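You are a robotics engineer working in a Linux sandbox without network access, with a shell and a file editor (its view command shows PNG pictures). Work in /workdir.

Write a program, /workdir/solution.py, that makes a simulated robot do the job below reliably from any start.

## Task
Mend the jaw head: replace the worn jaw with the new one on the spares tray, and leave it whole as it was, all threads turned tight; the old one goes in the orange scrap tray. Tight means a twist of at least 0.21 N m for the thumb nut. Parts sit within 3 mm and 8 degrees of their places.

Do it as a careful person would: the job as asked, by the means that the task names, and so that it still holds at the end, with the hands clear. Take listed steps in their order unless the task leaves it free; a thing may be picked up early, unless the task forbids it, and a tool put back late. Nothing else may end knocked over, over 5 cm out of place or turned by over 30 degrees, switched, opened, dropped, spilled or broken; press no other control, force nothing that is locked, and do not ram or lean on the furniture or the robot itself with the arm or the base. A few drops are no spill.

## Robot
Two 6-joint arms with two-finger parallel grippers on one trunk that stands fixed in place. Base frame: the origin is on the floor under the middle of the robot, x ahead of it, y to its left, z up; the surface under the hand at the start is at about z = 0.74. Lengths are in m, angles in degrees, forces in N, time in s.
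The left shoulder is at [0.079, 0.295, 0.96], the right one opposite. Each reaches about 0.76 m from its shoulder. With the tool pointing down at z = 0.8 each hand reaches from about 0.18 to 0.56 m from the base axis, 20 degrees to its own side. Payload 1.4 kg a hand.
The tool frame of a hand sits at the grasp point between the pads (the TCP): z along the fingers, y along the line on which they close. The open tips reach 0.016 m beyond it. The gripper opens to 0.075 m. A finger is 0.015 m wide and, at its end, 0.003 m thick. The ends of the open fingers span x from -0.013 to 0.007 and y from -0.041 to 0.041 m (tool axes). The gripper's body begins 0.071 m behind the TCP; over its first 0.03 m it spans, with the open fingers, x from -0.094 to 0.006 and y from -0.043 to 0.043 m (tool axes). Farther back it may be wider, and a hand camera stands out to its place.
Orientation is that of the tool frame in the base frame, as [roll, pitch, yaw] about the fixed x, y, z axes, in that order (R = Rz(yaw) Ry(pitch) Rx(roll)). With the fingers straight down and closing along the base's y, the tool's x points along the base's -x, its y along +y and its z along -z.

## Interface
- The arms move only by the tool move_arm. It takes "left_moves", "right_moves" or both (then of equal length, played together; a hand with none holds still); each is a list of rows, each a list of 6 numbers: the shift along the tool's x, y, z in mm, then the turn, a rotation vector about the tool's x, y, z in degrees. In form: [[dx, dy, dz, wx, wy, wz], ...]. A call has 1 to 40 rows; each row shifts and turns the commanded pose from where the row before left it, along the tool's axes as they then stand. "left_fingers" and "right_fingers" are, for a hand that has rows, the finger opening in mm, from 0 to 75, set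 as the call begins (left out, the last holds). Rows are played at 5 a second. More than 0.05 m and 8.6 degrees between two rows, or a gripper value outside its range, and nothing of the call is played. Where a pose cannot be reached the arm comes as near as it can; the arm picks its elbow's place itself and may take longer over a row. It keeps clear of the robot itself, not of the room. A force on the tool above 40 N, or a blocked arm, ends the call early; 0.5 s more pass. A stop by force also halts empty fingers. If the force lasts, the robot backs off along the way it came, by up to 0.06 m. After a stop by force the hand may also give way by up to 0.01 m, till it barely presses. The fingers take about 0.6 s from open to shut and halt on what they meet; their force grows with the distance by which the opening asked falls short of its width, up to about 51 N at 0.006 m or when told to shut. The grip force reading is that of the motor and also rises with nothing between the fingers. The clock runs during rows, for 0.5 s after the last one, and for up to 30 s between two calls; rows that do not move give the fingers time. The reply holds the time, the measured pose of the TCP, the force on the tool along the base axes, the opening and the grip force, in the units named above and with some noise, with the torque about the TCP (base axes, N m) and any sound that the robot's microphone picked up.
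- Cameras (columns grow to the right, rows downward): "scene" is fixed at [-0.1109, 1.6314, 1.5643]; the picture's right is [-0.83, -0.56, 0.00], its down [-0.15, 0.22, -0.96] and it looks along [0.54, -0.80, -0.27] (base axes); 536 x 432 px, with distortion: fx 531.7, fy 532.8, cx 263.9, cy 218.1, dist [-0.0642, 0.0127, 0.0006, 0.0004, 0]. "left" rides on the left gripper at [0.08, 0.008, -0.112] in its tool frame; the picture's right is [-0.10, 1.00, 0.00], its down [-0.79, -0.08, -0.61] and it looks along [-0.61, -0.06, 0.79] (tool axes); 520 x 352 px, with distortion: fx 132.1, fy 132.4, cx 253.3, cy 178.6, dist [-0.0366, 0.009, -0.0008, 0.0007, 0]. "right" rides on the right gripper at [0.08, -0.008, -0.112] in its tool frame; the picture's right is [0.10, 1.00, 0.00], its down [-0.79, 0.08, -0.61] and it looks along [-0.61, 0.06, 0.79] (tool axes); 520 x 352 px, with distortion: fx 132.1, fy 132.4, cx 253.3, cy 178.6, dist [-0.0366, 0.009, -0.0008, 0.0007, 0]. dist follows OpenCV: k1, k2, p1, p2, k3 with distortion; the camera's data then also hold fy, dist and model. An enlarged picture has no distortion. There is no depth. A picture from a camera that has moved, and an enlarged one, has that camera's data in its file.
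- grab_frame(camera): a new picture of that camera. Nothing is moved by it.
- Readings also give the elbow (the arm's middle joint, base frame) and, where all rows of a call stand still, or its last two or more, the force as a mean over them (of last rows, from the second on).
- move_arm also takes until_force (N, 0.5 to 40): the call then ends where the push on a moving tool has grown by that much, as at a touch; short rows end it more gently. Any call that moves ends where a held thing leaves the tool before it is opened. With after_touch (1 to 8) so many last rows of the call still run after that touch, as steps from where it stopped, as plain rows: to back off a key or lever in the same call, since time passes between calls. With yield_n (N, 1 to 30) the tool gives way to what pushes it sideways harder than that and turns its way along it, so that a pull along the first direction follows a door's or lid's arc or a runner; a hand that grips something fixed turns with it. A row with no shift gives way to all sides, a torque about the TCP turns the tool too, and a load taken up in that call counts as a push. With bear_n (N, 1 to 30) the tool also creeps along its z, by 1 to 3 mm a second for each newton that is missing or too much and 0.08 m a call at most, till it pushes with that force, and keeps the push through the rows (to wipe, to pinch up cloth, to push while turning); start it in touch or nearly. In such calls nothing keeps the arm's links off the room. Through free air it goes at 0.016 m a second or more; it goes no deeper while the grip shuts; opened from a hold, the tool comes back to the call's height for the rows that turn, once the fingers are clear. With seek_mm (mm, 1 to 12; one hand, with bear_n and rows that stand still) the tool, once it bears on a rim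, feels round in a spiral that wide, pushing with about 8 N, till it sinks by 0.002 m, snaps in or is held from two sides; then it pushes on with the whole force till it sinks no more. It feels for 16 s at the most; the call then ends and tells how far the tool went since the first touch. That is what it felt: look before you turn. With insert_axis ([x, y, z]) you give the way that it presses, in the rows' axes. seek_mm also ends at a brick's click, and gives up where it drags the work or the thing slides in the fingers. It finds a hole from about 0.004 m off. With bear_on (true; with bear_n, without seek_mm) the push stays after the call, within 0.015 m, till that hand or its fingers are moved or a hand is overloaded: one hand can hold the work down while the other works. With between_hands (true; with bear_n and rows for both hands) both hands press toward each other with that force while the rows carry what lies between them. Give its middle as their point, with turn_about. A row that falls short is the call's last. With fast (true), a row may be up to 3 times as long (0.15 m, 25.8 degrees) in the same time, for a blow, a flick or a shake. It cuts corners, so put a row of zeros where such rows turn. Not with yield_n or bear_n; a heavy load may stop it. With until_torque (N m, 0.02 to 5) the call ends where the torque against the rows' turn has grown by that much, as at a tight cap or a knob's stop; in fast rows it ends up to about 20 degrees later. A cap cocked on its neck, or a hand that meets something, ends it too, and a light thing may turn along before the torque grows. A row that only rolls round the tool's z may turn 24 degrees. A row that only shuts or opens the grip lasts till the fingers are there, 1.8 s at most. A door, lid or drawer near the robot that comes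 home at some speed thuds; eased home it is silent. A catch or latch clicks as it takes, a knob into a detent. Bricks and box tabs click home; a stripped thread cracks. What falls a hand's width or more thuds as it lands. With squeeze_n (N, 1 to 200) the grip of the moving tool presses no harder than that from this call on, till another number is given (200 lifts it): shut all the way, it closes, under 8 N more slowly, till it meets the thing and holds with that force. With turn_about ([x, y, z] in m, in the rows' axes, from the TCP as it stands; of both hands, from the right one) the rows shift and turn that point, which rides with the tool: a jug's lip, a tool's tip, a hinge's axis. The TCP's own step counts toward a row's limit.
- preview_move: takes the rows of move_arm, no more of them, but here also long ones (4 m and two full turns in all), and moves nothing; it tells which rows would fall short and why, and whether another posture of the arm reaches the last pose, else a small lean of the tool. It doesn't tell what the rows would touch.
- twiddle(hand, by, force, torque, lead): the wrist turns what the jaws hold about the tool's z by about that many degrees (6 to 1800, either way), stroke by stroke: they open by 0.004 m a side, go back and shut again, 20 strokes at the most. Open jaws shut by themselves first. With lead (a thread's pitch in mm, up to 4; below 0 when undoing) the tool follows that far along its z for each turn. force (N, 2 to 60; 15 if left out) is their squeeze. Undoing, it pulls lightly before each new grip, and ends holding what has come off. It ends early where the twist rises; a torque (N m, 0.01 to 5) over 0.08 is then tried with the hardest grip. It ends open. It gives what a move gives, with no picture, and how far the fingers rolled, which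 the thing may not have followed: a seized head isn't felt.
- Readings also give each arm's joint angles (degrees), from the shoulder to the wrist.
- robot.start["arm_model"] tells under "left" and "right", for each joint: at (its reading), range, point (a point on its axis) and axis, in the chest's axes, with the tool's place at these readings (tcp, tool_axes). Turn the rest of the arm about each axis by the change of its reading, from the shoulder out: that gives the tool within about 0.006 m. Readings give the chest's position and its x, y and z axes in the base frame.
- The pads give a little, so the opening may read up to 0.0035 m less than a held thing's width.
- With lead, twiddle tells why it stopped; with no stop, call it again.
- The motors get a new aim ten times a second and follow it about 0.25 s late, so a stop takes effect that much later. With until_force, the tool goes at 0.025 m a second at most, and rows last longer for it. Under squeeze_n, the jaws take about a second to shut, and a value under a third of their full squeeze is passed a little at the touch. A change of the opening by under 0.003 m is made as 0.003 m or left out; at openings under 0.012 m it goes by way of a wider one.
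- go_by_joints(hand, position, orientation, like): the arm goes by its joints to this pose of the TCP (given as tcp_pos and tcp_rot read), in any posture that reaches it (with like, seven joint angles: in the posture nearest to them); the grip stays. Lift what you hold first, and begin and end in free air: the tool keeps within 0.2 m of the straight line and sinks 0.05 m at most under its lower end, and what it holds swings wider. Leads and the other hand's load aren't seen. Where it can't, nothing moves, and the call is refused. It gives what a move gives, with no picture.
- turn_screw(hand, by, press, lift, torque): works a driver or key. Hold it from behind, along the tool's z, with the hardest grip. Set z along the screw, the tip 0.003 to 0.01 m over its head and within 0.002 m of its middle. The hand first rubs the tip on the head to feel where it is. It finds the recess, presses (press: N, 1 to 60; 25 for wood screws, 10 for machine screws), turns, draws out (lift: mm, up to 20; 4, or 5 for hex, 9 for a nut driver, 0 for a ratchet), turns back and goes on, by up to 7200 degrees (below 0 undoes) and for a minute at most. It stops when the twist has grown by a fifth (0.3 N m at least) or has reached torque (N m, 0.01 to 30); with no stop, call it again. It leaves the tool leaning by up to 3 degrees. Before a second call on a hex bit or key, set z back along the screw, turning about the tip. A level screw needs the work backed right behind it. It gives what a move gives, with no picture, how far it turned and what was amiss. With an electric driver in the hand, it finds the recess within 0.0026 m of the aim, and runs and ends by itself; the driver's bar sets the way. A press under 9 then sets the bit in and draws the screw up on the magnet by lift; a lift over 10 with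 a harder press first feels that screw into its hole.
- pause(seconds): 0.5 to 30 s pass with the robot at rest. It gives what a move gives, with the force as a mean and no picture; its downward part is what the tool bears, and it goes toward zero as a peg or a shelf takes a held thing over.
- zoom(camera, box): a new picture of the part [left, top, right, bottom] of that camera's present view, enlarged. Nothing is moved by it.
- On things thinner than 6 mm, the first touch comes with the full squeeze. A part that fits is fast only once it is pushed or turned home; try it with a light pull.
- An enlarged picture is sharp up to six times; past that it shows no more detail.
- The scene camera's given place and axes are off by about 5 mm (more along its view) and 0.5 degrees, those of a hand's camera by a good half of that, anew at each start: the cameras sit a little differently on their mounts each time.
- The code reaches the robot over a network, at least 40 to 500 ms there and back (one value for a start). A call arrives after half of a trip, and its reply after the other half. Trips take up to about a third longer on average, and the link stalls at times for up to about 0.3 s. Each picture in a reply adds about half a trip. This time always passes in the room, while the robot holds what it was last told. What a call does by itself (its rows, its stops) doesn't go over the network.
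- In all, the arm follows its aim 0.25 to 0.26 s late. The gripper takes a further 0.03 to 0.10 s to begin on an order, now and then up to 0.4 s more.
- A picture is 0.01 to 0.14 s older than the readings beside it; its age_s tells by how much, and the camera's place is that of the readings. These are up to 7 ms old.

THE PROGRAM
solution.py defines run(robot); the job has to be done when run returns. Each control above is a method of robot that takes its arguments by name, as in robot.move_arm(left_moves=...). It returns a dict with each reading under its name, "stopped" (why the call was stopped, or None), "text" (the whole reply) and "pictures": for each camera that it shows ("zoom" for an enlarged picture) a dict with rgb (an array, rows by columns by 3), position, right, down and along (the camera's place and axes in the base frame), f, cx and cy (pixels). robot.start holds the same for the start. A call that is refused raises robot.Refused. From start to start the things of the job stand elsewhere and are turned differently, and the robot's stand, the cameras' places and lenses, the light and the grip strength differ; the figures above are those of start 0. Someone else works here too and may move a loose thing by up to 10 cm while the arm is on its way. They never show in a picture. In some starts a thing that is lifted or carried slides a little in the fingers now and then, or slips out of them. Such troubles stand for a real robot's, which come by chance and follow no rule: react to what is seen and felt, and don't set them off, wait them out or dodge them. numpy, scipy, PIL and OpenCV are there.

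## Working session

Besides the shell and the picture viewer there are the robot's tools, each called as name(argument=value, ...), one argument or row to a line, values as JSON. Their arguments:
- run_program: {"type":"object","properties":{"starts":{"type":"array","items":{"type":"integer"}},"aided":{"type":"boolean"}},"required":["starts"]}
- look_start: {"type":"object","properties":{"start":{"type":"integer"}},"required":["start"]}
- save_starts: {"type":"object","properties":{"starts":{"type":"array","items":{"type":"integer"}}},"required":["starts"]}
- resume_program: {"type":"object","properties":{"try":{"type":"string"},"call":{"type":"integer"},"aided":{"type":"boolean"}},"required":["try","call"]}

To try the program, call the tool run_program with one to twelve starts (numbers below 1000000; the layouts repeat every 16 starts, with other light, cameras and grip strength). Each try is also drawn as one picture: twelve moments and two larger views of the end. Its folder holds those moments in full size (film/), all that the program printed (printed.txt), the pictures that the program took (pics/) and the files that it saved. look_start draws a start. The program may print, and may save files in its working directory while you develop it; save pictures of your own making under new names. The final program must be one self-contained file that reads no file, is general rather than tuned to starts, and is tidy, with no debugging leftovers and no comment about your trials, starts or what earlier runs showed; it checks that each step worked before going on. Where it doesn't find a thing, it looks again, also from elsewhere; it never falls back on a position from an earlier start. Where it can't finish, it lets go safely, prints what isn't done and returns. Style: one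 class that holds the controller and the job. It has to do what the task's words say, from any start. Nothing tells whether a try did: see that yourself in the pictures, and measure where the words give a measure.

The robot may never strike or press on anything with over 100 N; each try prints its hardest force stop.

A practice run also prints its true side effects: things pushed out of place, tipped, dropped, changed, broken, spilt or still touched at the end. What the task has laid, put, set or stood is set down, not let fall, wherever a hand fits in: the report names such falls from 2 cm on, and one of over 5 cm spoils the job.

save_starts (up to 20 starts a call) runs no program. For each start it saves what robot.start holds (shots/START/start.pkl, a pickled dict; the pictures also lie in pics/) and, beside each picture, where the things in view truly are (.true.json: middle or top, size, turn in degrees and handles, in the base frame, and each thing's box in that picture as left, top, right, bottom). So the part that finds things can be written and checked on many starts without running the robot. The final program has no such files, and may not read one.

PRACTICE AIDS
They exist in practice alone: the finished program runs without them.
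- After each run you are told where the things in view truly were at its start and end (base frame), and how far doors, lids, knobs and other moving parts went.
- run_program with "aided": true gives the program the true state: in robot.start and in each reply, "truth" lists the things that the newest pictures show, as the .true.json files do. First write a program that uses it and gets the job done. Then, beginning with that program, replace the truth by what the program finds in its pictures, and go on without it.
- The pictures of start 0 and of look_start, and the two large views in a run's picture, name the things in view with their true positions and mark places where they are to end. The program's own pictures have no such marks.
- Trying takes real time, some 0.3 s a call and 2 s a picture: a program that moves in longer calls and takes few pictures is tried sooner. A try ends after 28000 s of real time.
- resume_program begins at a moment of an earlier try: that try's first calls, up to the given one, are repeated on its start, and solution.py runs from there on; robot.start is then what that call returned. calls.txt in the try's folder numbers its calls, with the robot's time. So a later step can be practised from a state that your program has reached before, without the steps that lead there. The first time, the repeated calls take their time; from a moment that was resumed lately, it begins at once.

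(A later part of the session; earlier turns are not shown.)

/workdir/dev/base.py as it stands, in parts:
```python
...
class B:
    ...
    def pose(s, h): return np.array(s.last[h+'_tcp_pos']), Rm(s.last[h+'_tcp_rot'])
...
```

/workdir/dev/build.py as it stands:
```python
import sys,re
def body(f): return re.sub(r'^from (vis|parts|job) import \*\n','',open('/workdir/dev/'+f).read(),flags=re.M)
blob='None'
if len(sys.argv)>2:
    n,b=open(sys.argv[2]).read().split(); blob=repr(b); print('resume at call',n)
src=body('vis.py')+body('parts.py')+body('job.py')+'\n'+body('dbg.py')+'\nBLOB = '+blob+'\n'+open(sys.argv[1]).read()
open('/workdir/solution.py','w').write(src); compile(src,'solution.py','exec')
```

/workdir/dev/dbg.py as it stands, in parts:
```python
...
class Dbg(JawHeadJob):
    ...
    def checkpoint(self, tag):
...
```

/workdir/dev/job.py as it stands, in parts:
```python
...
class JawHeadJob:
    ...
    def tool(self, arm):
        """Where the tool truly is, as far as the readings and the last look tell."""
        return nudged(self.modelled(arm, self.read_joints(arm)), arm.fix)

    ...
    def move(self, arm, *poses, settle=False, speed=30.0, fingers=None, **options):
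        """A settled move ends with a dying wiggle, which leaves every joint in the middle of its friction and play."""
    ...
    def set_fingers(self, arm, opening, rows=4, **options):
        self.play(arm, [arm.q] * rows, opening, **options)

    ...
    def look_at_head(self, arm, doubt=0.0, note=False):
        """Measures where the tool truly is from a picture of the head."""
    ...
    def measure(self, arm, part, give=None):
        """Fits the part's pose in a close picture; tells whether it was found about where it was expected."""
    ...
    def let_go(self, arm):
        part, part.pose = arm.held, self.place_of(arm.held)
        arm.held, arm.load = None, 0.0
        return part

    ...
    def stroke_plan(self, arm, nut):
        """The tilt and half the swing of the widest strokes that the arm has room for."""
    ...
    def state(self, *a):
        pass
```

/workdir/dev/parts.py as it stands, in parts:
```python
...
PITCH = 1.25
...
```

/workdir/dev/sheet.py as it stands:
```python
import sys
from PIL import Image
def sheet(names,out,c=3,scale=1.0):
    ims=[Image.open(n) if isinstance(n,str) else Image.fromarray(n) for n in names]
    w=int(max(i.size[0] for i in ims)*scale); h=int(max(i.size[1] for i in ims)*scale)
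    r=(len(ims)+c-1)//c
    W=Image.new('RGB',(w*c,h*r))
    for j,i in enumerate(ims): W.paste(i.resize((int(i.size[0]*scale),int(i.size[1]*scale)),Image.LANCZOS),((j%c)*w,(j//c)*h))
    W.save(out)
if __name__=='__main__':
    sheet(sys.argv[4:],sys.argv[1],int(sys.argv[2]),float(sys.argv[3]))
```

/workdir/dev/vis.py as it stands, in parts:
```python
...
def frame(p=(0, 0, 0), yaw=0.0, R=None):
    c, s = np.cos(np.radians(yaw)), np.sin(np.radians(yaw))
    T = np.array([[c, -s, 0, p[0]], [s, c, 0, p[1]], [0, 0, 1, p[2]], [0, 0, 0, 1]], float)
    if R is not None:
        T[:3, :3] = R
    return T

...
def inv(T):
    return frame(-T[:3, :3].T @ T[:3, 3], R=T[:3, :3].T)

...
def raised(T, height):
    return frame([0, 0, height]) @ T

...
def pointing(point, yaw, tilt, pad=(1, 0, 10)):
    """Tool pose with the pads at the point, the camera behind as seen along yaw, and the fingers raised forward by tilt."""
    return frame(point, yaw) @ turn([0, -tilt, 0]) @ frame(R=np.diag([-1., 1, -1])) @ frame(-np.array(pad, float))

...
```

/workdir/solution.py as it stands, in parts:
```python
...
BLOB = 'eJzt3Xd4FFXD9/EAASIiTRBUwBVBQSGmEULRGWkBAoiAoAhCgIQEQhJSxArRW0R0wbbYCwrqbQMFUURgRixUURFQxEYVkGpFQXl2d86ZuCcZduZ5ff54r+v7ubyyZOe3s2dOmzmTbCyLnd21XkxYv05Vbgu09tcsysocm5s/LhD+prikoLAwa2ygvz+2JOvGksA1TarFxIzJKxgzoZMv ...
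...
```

```bash
cd /workdir; grep -v '   pic' runs/010_start8/log.txt | sed -e 's/  */ /g; s/\[ /[/g; s/ \]/]/g' | cut -c1-170; ls runs/010_start8/*pocket*.jpg
```

```text
 844.5 head left 0.89 526 [-0.43 0.62 0.92 0.11 0.17 0.11]
 850.0 head left 0.87 466 [0.48 -0.33 -0.13 0.13 0.03 -0.01]
 850.0 round tool [-24.51 -23.31 53.74] lag [-0.2 -0.05 0.49 0.06 0.15 0.04] F [0.1, -0.6, -1.7] T [0.01, -0.02, 0.01] gap 38.1 0.0
 855.2 lifted tool [-25.48 -21.99 66.83] lag [-1.41 1.98 -4.63 0.33 0.51 0.02] F [-0.2, 0.3, -2.9] T [-0.02, 0.02, 0.0] gap 19.8 49.6
 855.2 CHECKPOINT worn out call 320 real 11
 865.3 measure jaw 3 0.85 75 [-1.7 -0.26 -1.2 -0.28 -0.83 -0.01] at [-165.09 -171.82 15.87 0.19 -1.05 90.06]
 869.1 down tool [-163.78 -165.36 34.52] lag [1.11 -1.31 7.94 -0.32 -0.22 0.12] F [-0.9, 0.9, 3.1] T [-0.04, 0.07, 0.0] gap 19.8 50.3
 877.2 measure jaw 3 0.81 108 [-0.6 1.25 0.1 0.04 0.28 0.61] at [-165.01 -172.2 0.39 -0.61 0.33 90.73]
 887.4 head left 0.88 551 [-0.3 0.28 0.29 -0.01 0.03 0.07]
 894.7 head left 0.9 514 [0.02 -0.45 -0.35 -0.28 0.19 -0.17]
 903.0 head left 0.91 558 [-0.52 1.22 0.45 0.09 0.23 0.15]
 914.6 measure jaw 3 0.87 93 [-0.22 -1.3 -0.43 0.18 0.51 -0.55] at [-163.7 -172.4 -0.04 -0.87 0.87 90.17]
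 920.3 measure jaw 3 0.87 94 [-0.89 0.77 0.44 -0.03 -0.52 -0.01] at [-164.47 -173.28 0.42 -0.48 0.44 90.17]
 925.4 measure jaw 3 0.9 93 [1.23 -0.08 0.03 -0.05 -0.65 -0.08] at [-164.4 -172.05 0.44 -0.01 -0.11 90.09]
 925.4 round tool [-165.07 -169.66 33.67] lag [-0.34 -0.11 0.33 -0.05 -0.11 0.11] F [-1.0, -0.4, -0.7] T [0.0, 0.01, -0.02] gap 37.8 0.1
 930.3 lifted tool [-165.71 -168.24 44.23] lag [-0.55 1.41 -4.67 0.45 0.17 0.05] F [0.1, -0.1, -3.6] T [0.03, -0.03, -0.02] gap 19.8 50.0
 940.2 head left 0.85 390 [0.03 -2.12 0.5 0.15 -0.49 -0.09]
 940.2 measure jaw 3 0.82 77 [0.89 0.47 0.63 -0.2 -0.34 0.19] at [-22.49 -20.97 41.76 -1.27 0.24 -134.83]
 945.9 head left 0.86 366 [0.76 0.59 -0.97 -0.11 -0.06 -0.01]
 945.9 measure jaw 3 0.85 78 [0.32 -0.19 0.2 -0.29 0.31 0.28] at [-20.53 -21.66 34.44 0.39 0.47 -134.72]
 945.9 line up [0.68 -0.44 2.44 0.45 -0.14 0.27]
 951.3 head left 0.89 369 [0.09 0.47 0.3 0.1 0.08 0.18]
 951.3 measure jaw 3 0.82 77 [0.03 0.09 0.17 0.18 0.66 -0.15] at [-23. -21.56 32.25 0.6 0.12 -135.07]
 951.3 line up [-1.78 -0.35 0.25 0.27 -0.4 -0.07]
 956.7 head left 0.89 372 [0.04 -0.07 -0.04 -0.11 0.02 -0.09]
 956.7 measure jaw 3 0.83 78 [-1.07 -0.22 0.91 -0.17 2.49 0.31] at [-20.23 -20.31 35.3 3.11 1.35 -134.49]
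 956.7 line up [0.99 0.9 3.3 1.91 -1.85 0.48]
 962.2 head left 0.91 346 [-0.18 -0.49 -0.25 -0.12 0.01 -0.12]
 962.2 measure jaw 3 0.83 82 [0.06 -0.64 -0.06 -0.94 -0.16 0.67] at [-21.25 -20.99 31.41 -0.95 1.1 -134.16]
 962.2 line up [-0.04 0.22 -0.59 0.51 1.02 0.83]
 969.2 pressed tool [-21.28 -20.36 53.01] lag [0.32 1.84 11.35 0.43 -0.23 -0.3] F [-0.2, 1.0, 3.3] T [0.04, 0.02, 0.0] gap 19.8 50.4
 969.2 head left 0.88 329 [0.26 0.19 -0.49 0.02 -0.2 0.05]
 969.2 measure jaw 3 0.9 69 [1.46 0.47 -0.54 0.57 -2.45 -0.6] at [-21.74 -20.94 21.39 -2.46 -1.48 -135.93]
 969.2 fit 0 [-0.52 0.27 1.39 -1.8 1.34 -0.95]
 978.1 head left 0.89 477 [-0.96 0.1 0.41 -0.06 0.15 -0.04]
 978.1 measure jaw 3 0.96 98 [0.55 0.61 -0.25 -1.05 1.84 -0.04] at [-21.81 -21.47 21.27 -0.78 0.65 -136.]
 978.1 seated [-0.59 -0.26 1.27 0.24 0.76 -1.01]
 978.1 CHECKPOINT jaw in call 372 real 111
 988.7 measure cam ring 0.92 286 [0.26 -0.09 -1.52 0.05 0.09 -0.61] at [-89.74 257.04 -1.91 0.25 0.59 -0.6]
 994.3 measure cam ring 0.93 262 [0.16 0.71 -0.47 -0. 0.1 0.05] at [-89.59 257.74 -2.38 0.25 0.69 -0.55]
 994.3 round tool [-167.75 261.39 29.59] lag [0.65 0.73 -0.04 0.06 -0.12 -0.01] F [1.3, -0.1, 1.0] T [0.01, 0.0, -0.02] gap 31.6 0.0
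 999.3 lifted tool [-170.48 260.34 41.49] lag [-2.3 -0.21 -3.19 -0.1 0.4 0.1] F [-0.5, -0.3, -1.9] T [0.01, 0.13, 0.01] gap 13.9 49.7
1006.9 head left 0.86 288 [0.76 -0.05 -0.07 -0.19 0.09 -0.1]
1006.9 measure cam ring 0.95 272 [0.29 -0.32 -0.29 0.02 0.1 0.05] at [-0.71 1.23 80.06 0.24 0.1 0.31]
1012.5 head left 0.89 267 [0.13 -0.4 -0.22 0.07 -0.01 -0.1]
1012.5 measure cam ring 0.93 272 [0.04 0. -0.03 0.01 -0.01 0.01] at [-0.17 -0.33 66.32 -0.21 -0.01 -0.09]
1012.5 line up [-0.17 -0.33 -0.68 -0.21 -0.01 -0.09]
1019.5 pressed tool [-78.97 1.6 86.56] lag [0.75 -0.97 9.3 -0.09 -0.7 0.35] F [-0.9, 0.3, 2.9] T [0.09, 0.02, 0.01] gap 13.9 49.8
1019.5 head left 0.92 257 [0.13 0.25 -0.43 0.11 0.1 0.08]
1019.5 measure cam ring 0.94 272 [0.05 0.16 0.04 0.15 -0.06 0.11] at [0.76 -0.85 56.71 -0.14 -0.82 0.35]
1019.5 fit 0 [0.76 -0.85 0.71 -0.14 -0.82 0.35]
1028.3 head left 0.87 260 [-0.71 -0.15 -0.14 0.03 0.06 -0.09]
1028.3 measure cam ring 0.94 286 [0.4 0.9 -0.43 -0.01 0.84 -0.] at [0.65 -0.67 56.38 -0.16 0.03 0.35]
1028.3 seated [0.65 -0.67 0.38 -0.16 0.03 0.35]
1028.3 CHECKPOINT ring on call 393 real 156
1036.6 measure funnel bridge 0.96 227 [-1.07 1.65 0.71 0.03 -0.68 0.13] at [-216.4 31.95 0.19 0.15 0.75 0.12]
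1042.3 measure funnel bridge 0.95 217 [-0.08 -1.02 -0.55 0.05 -0.17 0.01] at [-216.48 30.93 -0.36 0.2 0.58 0.13]
1042.3 round tool [-218.53 31.84 28.77] lag [-0.02 -0.02 -0.11 0.09 0.11 0.] F [0.1, 0.5, -0.5] T [-0.03, 0.01, 0.02] gap 58.0 0.1
1047.3 lifted tool [-218.77 32.98 41.39] lag [-1.15 1.6 -2.41 0.27 0.37 0.07] F [0.1, -0.2, -3.4] T [0.0, 0.03, 0.0] gap 40.3 49.8
1054.4 head left 0.9 441 [0.6 1.84 1.23 0.43 0.18 0.49]
1054.4 measure funnel bridge 0.97 209 [0.11 0.78 -0.13 -0. -0.12 0.14] at [-0.01 -0.43 101.79 -0.52 -0.49 -0.32]
1060.0 head left 0.88 383 [-0.34 -0.64 0.35 -0.08 0.04 -0.1]
1060.0 measure funnel bridge 0.93 209 [0.05 0.02 -0.02 -0.02 -0.27 -0.02] at [-0.84 0.64 85.56 0.09 -0.18 -0.03]
1060.0 line up [-0.84 0.64 -3.74 0.09 -0.18 -0.03]
1065.4 head left 0.89 396 [0.23 0.31 -0.26 0.05 -0. 0.12]
1065.4 measure funnel bridge 0.91 209 [0. -0.03 0.02 -0. 0.03 0.01] at [-0.42 -0.53 90.72 -0.07 0.25 -0.08]
1065.4 line up [-0.42 -0.53 1.42 -0.07 0.25 -0.08]
1070.9 head left 0.88 400 [-0.16 0.34 0.06 0.02 0.07 0.01]
1070.9 measure funnel bridge 0.91 212 [0.01 0.05 -0. -0.05 -0. -0.05] at [-0.41 0.38 91.17 -0.23 0.08 0.03]
1070.9 line up [-0.41 0.38 1.87 -0.23 0.08 0.03]
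1076.3 head left 0.88 392 [-0.14 -0.77 -0.13 -0.06 0.02 -0.09]
1076.3 measure funnel bridge 0.91 212 [0. 0.02 -0.02 -0.02 -0.01 -0.02] at [0.35 -1.04 89.16 -0. -0.03 0.07]
1076.3 line up [0.35 -1.04 -0.14 -0. -0.03 0.07]
1081.8 head left 0.89 392 [-0.12 -0.29 -0.06 -0.03 -0.04 -0.08]
1081.8 measure funnel bridge 0.92 209 [-0.01 -0.07 0.02 0.09 0. 0.09] at [-1.03 0.51 89.43 0.12 0.11 0.33]
1081.8 line up [-1.03 0.51 0.13 0.12 0.11 0.33]
1087.2 head left 0.89 392 [0.39 0.63 0.49 0.03 -0.09 0.06]
1087.2 measure funnel bridge 0.92 212 [0. 0.09 -0.02 -0.09 -0. -0.08] at [-0.21 -1.11 88.58 -0.28 0.08 -0.21]
1087.2 line up [-0.21 -1.11 -0.72 -0.28 0.08 -0.21]
1096.7 pressed tool [-0.4 -0.86 112.7] lag [1.11 -0.56 28.44 -0.37 -1.58 -0.15] F [-3.3, 2.0, 6.5] T [-0.19, 0.08, -0.03] gap 40.3 49.7
1096.7 head left 0.88 391 [-0.09 0.59 -1.54 0.04 0.19 0.1]
1096.7 measure funnel bridge 0.93 209 [0. 0. 0.06 0.14 -0.02 0.08] at [1.49 -1.56 85.06 -0.35 -1.73 -0.18]
1096.7 fit 0 [1.49 -1.56 20.06 -0.35 -1.73 -0.18]
1102.9 head left 0.88 387 [-0.04 -0.36 1.03 -0.05 -0.09 -0.01]
1102.9 measure funnel bridge 0.92 209 [-0.06 -0.08 0.03 0.08 0.1 0.12] at [-1.12 1.66 87.14 0.13 0.36 0.06]
1102.9 line up [-1.12 1.66 -2.16 0.13 0.36 0.06]
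1108.4 head left 0.89 394 [0.08 -0.57 0.27 0.05 -0.11 -0.08]
1108.4 measure funnel bridge 0.93 212 [0.04 0.09 -0.02 -0.09 -0.05 -0.08] at [0.86 -0.23 88.53 -0.29 -0.1 -0.13]
1108.4 line up [0.86 -0.23 -0.77 -0.29 -0.1 -0.13]
1113.8 head left 0.9 401 [-0.28 -0.81 0.32 -0.01 -0.05 -0.08]
1113.8 measure funnel bridge 0.92 209 [-0.01 -0.07 0.02 0.07 0.02 0.08] at [0.57 -1.59 91.01 -0.12 -0.01 0.05]
1113.8 line up [0.57 -1.59 1.71 -0.12 -0.01 0.05]
1119.2 head left 0.86 383 [0.06 1.13 -0.31 0.02 0.16 0.07]
1119.2 measure funnel bridge 0.93 209 [-0.02 -0.02 -0. 0.02 -0.04 0.01] at [-0.62 0.38 86.18 0.07 -0.01 0.06]
1119.2 line up [-0.62 0.38 -3.12 0.07 -0.01 0.06]
1124.7 head left 0.88 407 [0.21 -0.39 0.06 -0.06 -0.07 0.03]
1124.7 measure funnel bridge 0.92 212 [-0. 0.08 0.03 -0.1 0.03 -0.09] at [1.01 0.16 91.01 -0.25 -0.01 -0.05]
1124.7 line up [1.01 0.16 1.71 -0.25 -0.01 -0.05]
1130.1 head left 0.88 384 [-0.32 0.3 -0.14 -0.04 0.1 0.01]
1130.1 measure funnel bridge 0.93 209 [-0.01 -0.08 -0.03 0.07 0.06 0.06] at [-2.49 -0.4 88.25 -0.05 0.46 0.03]
1130.1 line up [-2.49 -0.4 -1.05 -0.05 0.46 0.03]
1139.6 pressed tool [-1.08 -1.2 93.79] lag [0.41 -1.08 9.63 -0.05 -0.61 -0.18] F [-1.0, 0.2, 0.6] T [-0.04, 0.02, 0.0] gap 40.3 50.0
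1139.6 head left 0.87 368 [-0.37 -0.81 -0.31 0.06 0.01 -0.05]
1139.6 measure funnel bridge 0.92 200 [0.05 0.03 -0.03 -0.07 -0.15 -0.02] at [0.89 -0.46 64.88 -0.27 -0.72 -0.16]
1139.6 fit 1 [0.89 -0.46 -0.12 -0.27 -0.72 -0.16]
1148.5 head left 0.87 387 [-0.03 0.66 -0.09 0.02 0.04 0.05]
1148.5 measure funnel bridge 0.94 215 [0.2 0.54 0.13 -0.09 0.12 0.05] at [0.89 -0.33 64.82 -0.35 -0.6 -0.21]
1148.5 seated [0.89 -0.33 -0.18 -0.35 -0.6 -0.21]
1148.5 CHECKPOINT bridge on call 449 real 267
1155.9 measure thumb nut 1 0.83 71 [0.55 -0.02 0.56 -0.41 -0.17 -0.] at [-129.86 -89.74 0.52 -0.33 -0.72 54.58]
1161.8 measure thumb nut 1 0.86 71 [0.04 0.44 0.2 0.12 0.13 0.] at [-130.19 -89.45 0.72 -0.29 -0.55 54.58]
1161.8 round tool [-132.5 -87.45 18.77] lag [0.14 0.17 -0.12 0.06 -0.05 -0.08] F [-0.5, 0.3, 0.2] T [0.0, -0.01, 0.0] gap 48.0 0.1
1166.5 lifted tool [-134.45 -86.66 29.4] lag [-1.87 1.1 -4.43 0.27 0.33 0.] F [-0.2, -0.2, -1.4] T [0.03, 0.0, 0.0] gap 29.5 50.0
1173.9 head left 0.87 575 [0.89 -0.74 0.67 -0.17 -0.33 -0.21]
1173.9 measure thumb nut 1 0.9 48 [1.44 -0.02 -0.96 -0.34 -0.78 0.] at [0.88 -68.41 100.15 -0.02 -0.59 28.3]
1179.5 head left 0.89 550 [-0.03 0.5 0.05 0.06 0.18 0.15]
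1179.5 measure thumb nut 1 0.94 48 [0.23 -0.02 -0.13 0.02 -0.14 0.] at [-0.56 -69.99 87.09 0.06 -0.34 27.87]
1179.5 line up [-0.56 0.01 -1.91 0.14 -0.31 -0.07]
1185.2 head left 0.88 552 [-0.41 -0.74 -0.18 -0.05 -0.05 -0.21]
1185.2 measure thumb nut 1 0.94 48 [-0.05 0. 0.02 -0.02 0.03 -0.] at [0.59 -70.53 88.87 -0.15 -0.03 27.88]
1185.2 line up [0.59 -0.53 -0.13 -0.14 -0.07 -0.06]
1190.6 head left 0.89 552 [0.16 0.05 0.12 -0.04 -0.09 -0.03]
1190.6 measure thumb nut 1 0.94 48 [0.03 0.02 -0.02 0.1 -0.02 0.] at [0.73 -70.46 88.77 0.12 -0.02 27.96]
1190.6 line up [0.73 -0.46 -0.23 0.12 0.01 0.02]
1196.3 head left 0.89 550 [0.16 0.37 -0.03 0.04 0.07 0.18]
1196.3 measure thumb nut 1 0.94 48 [0.02 -0.02 -0.02 -0.03 -0. -0.] at [-0.55 -70.16 88.65 -0.1 0.08 27.73]
1196.3 line up [-0.55 -0.16 -0.35 -0.12 0.05 -0.21]
1196.3 CHECKPOINT nut lined call 470 real 310
1202.5 pressed tool [-3.78 -71.37 99.26] lag [0.01 0.87 9. 0.11 -0.31 -0.2] F [-0.1, 0.0, 2.0] T [-0.01, 0.01, 0.01] gap 29.5 50.9
1202.5 head left 0.87 539 [-0.25 -0.17 -0.32 0.02 -0.02 -0.12]
1202.5 measure thumb nut 1 0.94 48 [-0.29 0.02 0.16 -0.04 0.06 0.] at [0.3 -69.14 80.55 -0.07 -0.25 27.86]
1202.5 CHECKPOINT nut pressed call 473 real 316
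runs/010_start8/d006_pocket.jpg
runs/010_start8/d008_pocket.jpg
runs/010_start8/d010_pocket.jpg
```

```bash
cd /workdir
cat > dev/x4.py <<'E'
@guarded
def run(robot):
    j = Dbg(robot, BLOB); arm = j.worker; nut = j.parts['thumb nut 1']; out, tilt, half = j.stroke_plan(arm, nut)
    arm.load = 0.0
    c = nut.seat[:3, 3]
    def arc(a, b, z): return [pointing([c[0], c[1], z], out + v, tilt) for v in np.linspace(a, b, int(abs(b - a) / 7) + 1)]
    zt = j.tool(arm)[2, 3]
    poses = [raised(frame([c[0], c[1], 80.5], out + a), -8) @ inv(arm.grip) for a in np.linspace(half, -half, 16)]
    j.move(arm, *poses); j.state(arm, 'first turn')
    j.move(arm, raised(poses[-1], 22), speed=8); j.state(arm, 'pull')
    j.look_at_head(arm); j.measure(arm, nut)
    j.move(arm, raised(poses[-1], 8), speed=8); j.state(arm, 'back')
    j.let_go(arm); j.set_fingers(arm, 41, 3); z = 80.3
    tight = False
    for k in range(24):
        j.move(arm, *arc(-half, half, z + 11.5), settle=(k % 4 == 0))
        if k % 4 == 0 or k > 14:
            j.look_at_head(arm); nut.pose = frame([c[0], c[1], z]); j.measure(arm, nut, (.3, .3, 3, .01, .01, .01)); z = nut.pose[2, 3]
            j.move(arm, *arc(half, half, z + 11.5))
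        j.set_fingers(arm, 0, 6, squeeze_n=30); j.state(arm, 'shut %d' % k)
        if k == 16: j.checkpoint('near')
        if k < 17:
            j.move(arm, *arc(half, -half, z + 11.5)); j.state(arm, 'turned')
        else:
            a = half
            while a > -half:
                T = j.reading['left_ft_torque'][2]
                tight = tight or abs(T) > 0.2
                a -= 1.0 if tight else 3.0
                j.move(arm, *arc(a, a, z + 11.5))
                if tight or abs(T) > 0.1: j.state(arm, 'a %d' % a)
                if tight:
                    j.cnt = getattr(j, 'cnt', 0) + 1
                    if j.cnt == 12: j.set_fingers(arm, 0, 4, squeeze_n=200)
                    if j.cnt > 26: return
        j.set_fingers(arm, 41, 2); z -= PITCH * half / 180
E
python3 dev/build.py dev/x4.py runs/010_start8/ck_nut_pressed.txt; cd runs/010_start8; python3 ../../dev/sheet.py /tmp/s.png 3 1.2 d006_pocket.jpg d008_pocket.jpg d010_pocket.jpg d019_jaw_3.jpg d021_jaw_3.jpg d025_jaw_3.jpg; ls | grep jpg | head -30 | tr '\n' ' '
```

```text
resume at call 473
d001_head.jpg d002_head.jpg d003_jaw_3.jpg d004_jaw_3.jpg d005_head.jpg d006_pocket.jpg d007_head.jpg d008_pocket.jpg d009_head.jpg d010_pocket.jpg d011_jaw_3.jpg d012_jaw_3.jpg d013_jaw_3.jpg d014_head.jpg d015_jaw_3.jpg d016_head.jpg d017_jaw_3.jpg d018_head.jpg d019_jaw_3.jpg d020_head.jpg d021_jaw_3.jpg d022_head.jpg d023_jaw_3.jpg d024_head.jpg d025_jaw_3.jpg d026_head.jpg d027_jaw_3.jpg d028_cam_ring.jpg d029_cam_ring.jpg d030_head.jpg 
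```

resume_program(
  try="runs/010_start8",
  call=473,
)

```text
start 8: the program ran to its end; ended at 1578 s after 202 calls; force stops 0; side effects: jawhead nut is still touched; picture: runs/011_start8/film.png
truly, at the start (base frame, m): jaw middle [0.504, 0.151, 0.781], turned 135.0 degrees; jaw middle [0.493, -0.149, 0.765], turned -10.0 degrees; cam ring middle [0.508, 0.13, 0.812], turned -90.0 degrees; funnel bridge middle [0.525, 0.13, 0.82], turned -90.0 degrees; thumb nut middle [0.525, 0.2, 0.82], turned -90.0 degrees; thumb nut middle [0.525, 0.06, 0.82], turned -90.0 degrees; worn jaw middle [0.504, 0.109, 0.781], turned -135.0 degrees; orange scrap tray top [0.64, -0.17, 0.744], turned -90.0 degrees; spares tray middle [0.497, -0.149, 0.748], turned -100.0 degrees
truly, at the end (base frame, m): jaw middle [0.546, 0.108, 0.781], turned -45.0 degrees; jaw middle [0.546, 0.151, 0.781], turned 45.0 degrees; jaw middle [0.504, 0.151, 0.781], turned 135.0 degrees; jaw middle [0.493, -0.149, 0.765], turned -10.0 degrees; cam ring middle [0.508, 0.129, 0.812], turned -90.0 degrees; funnel bridge middle [0.526, 0.129, 0.82], turned -90.0 degrees; thumb nut middle [0.395, 0.279, 0.747], turned -135.0 degrees; thumb nut middle [0.525, 0.06, 0.82], turned -45.0 degrees; worn jaw middle [0.504, 0.108, 0.781], turned -136.0 degrees; orange scrap tray top [0.64, -0.17, 0.744], turned -90.0 degrees; spares tray middle [0.497, -0.149, 0.748], turned -100.0 degrees; leaflet middle [0.76, 0.171, 0.873], turned -84.0 degrees; scrap tray middle [0.64, -0.17, 0.755], turned -90.0 degrees
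```

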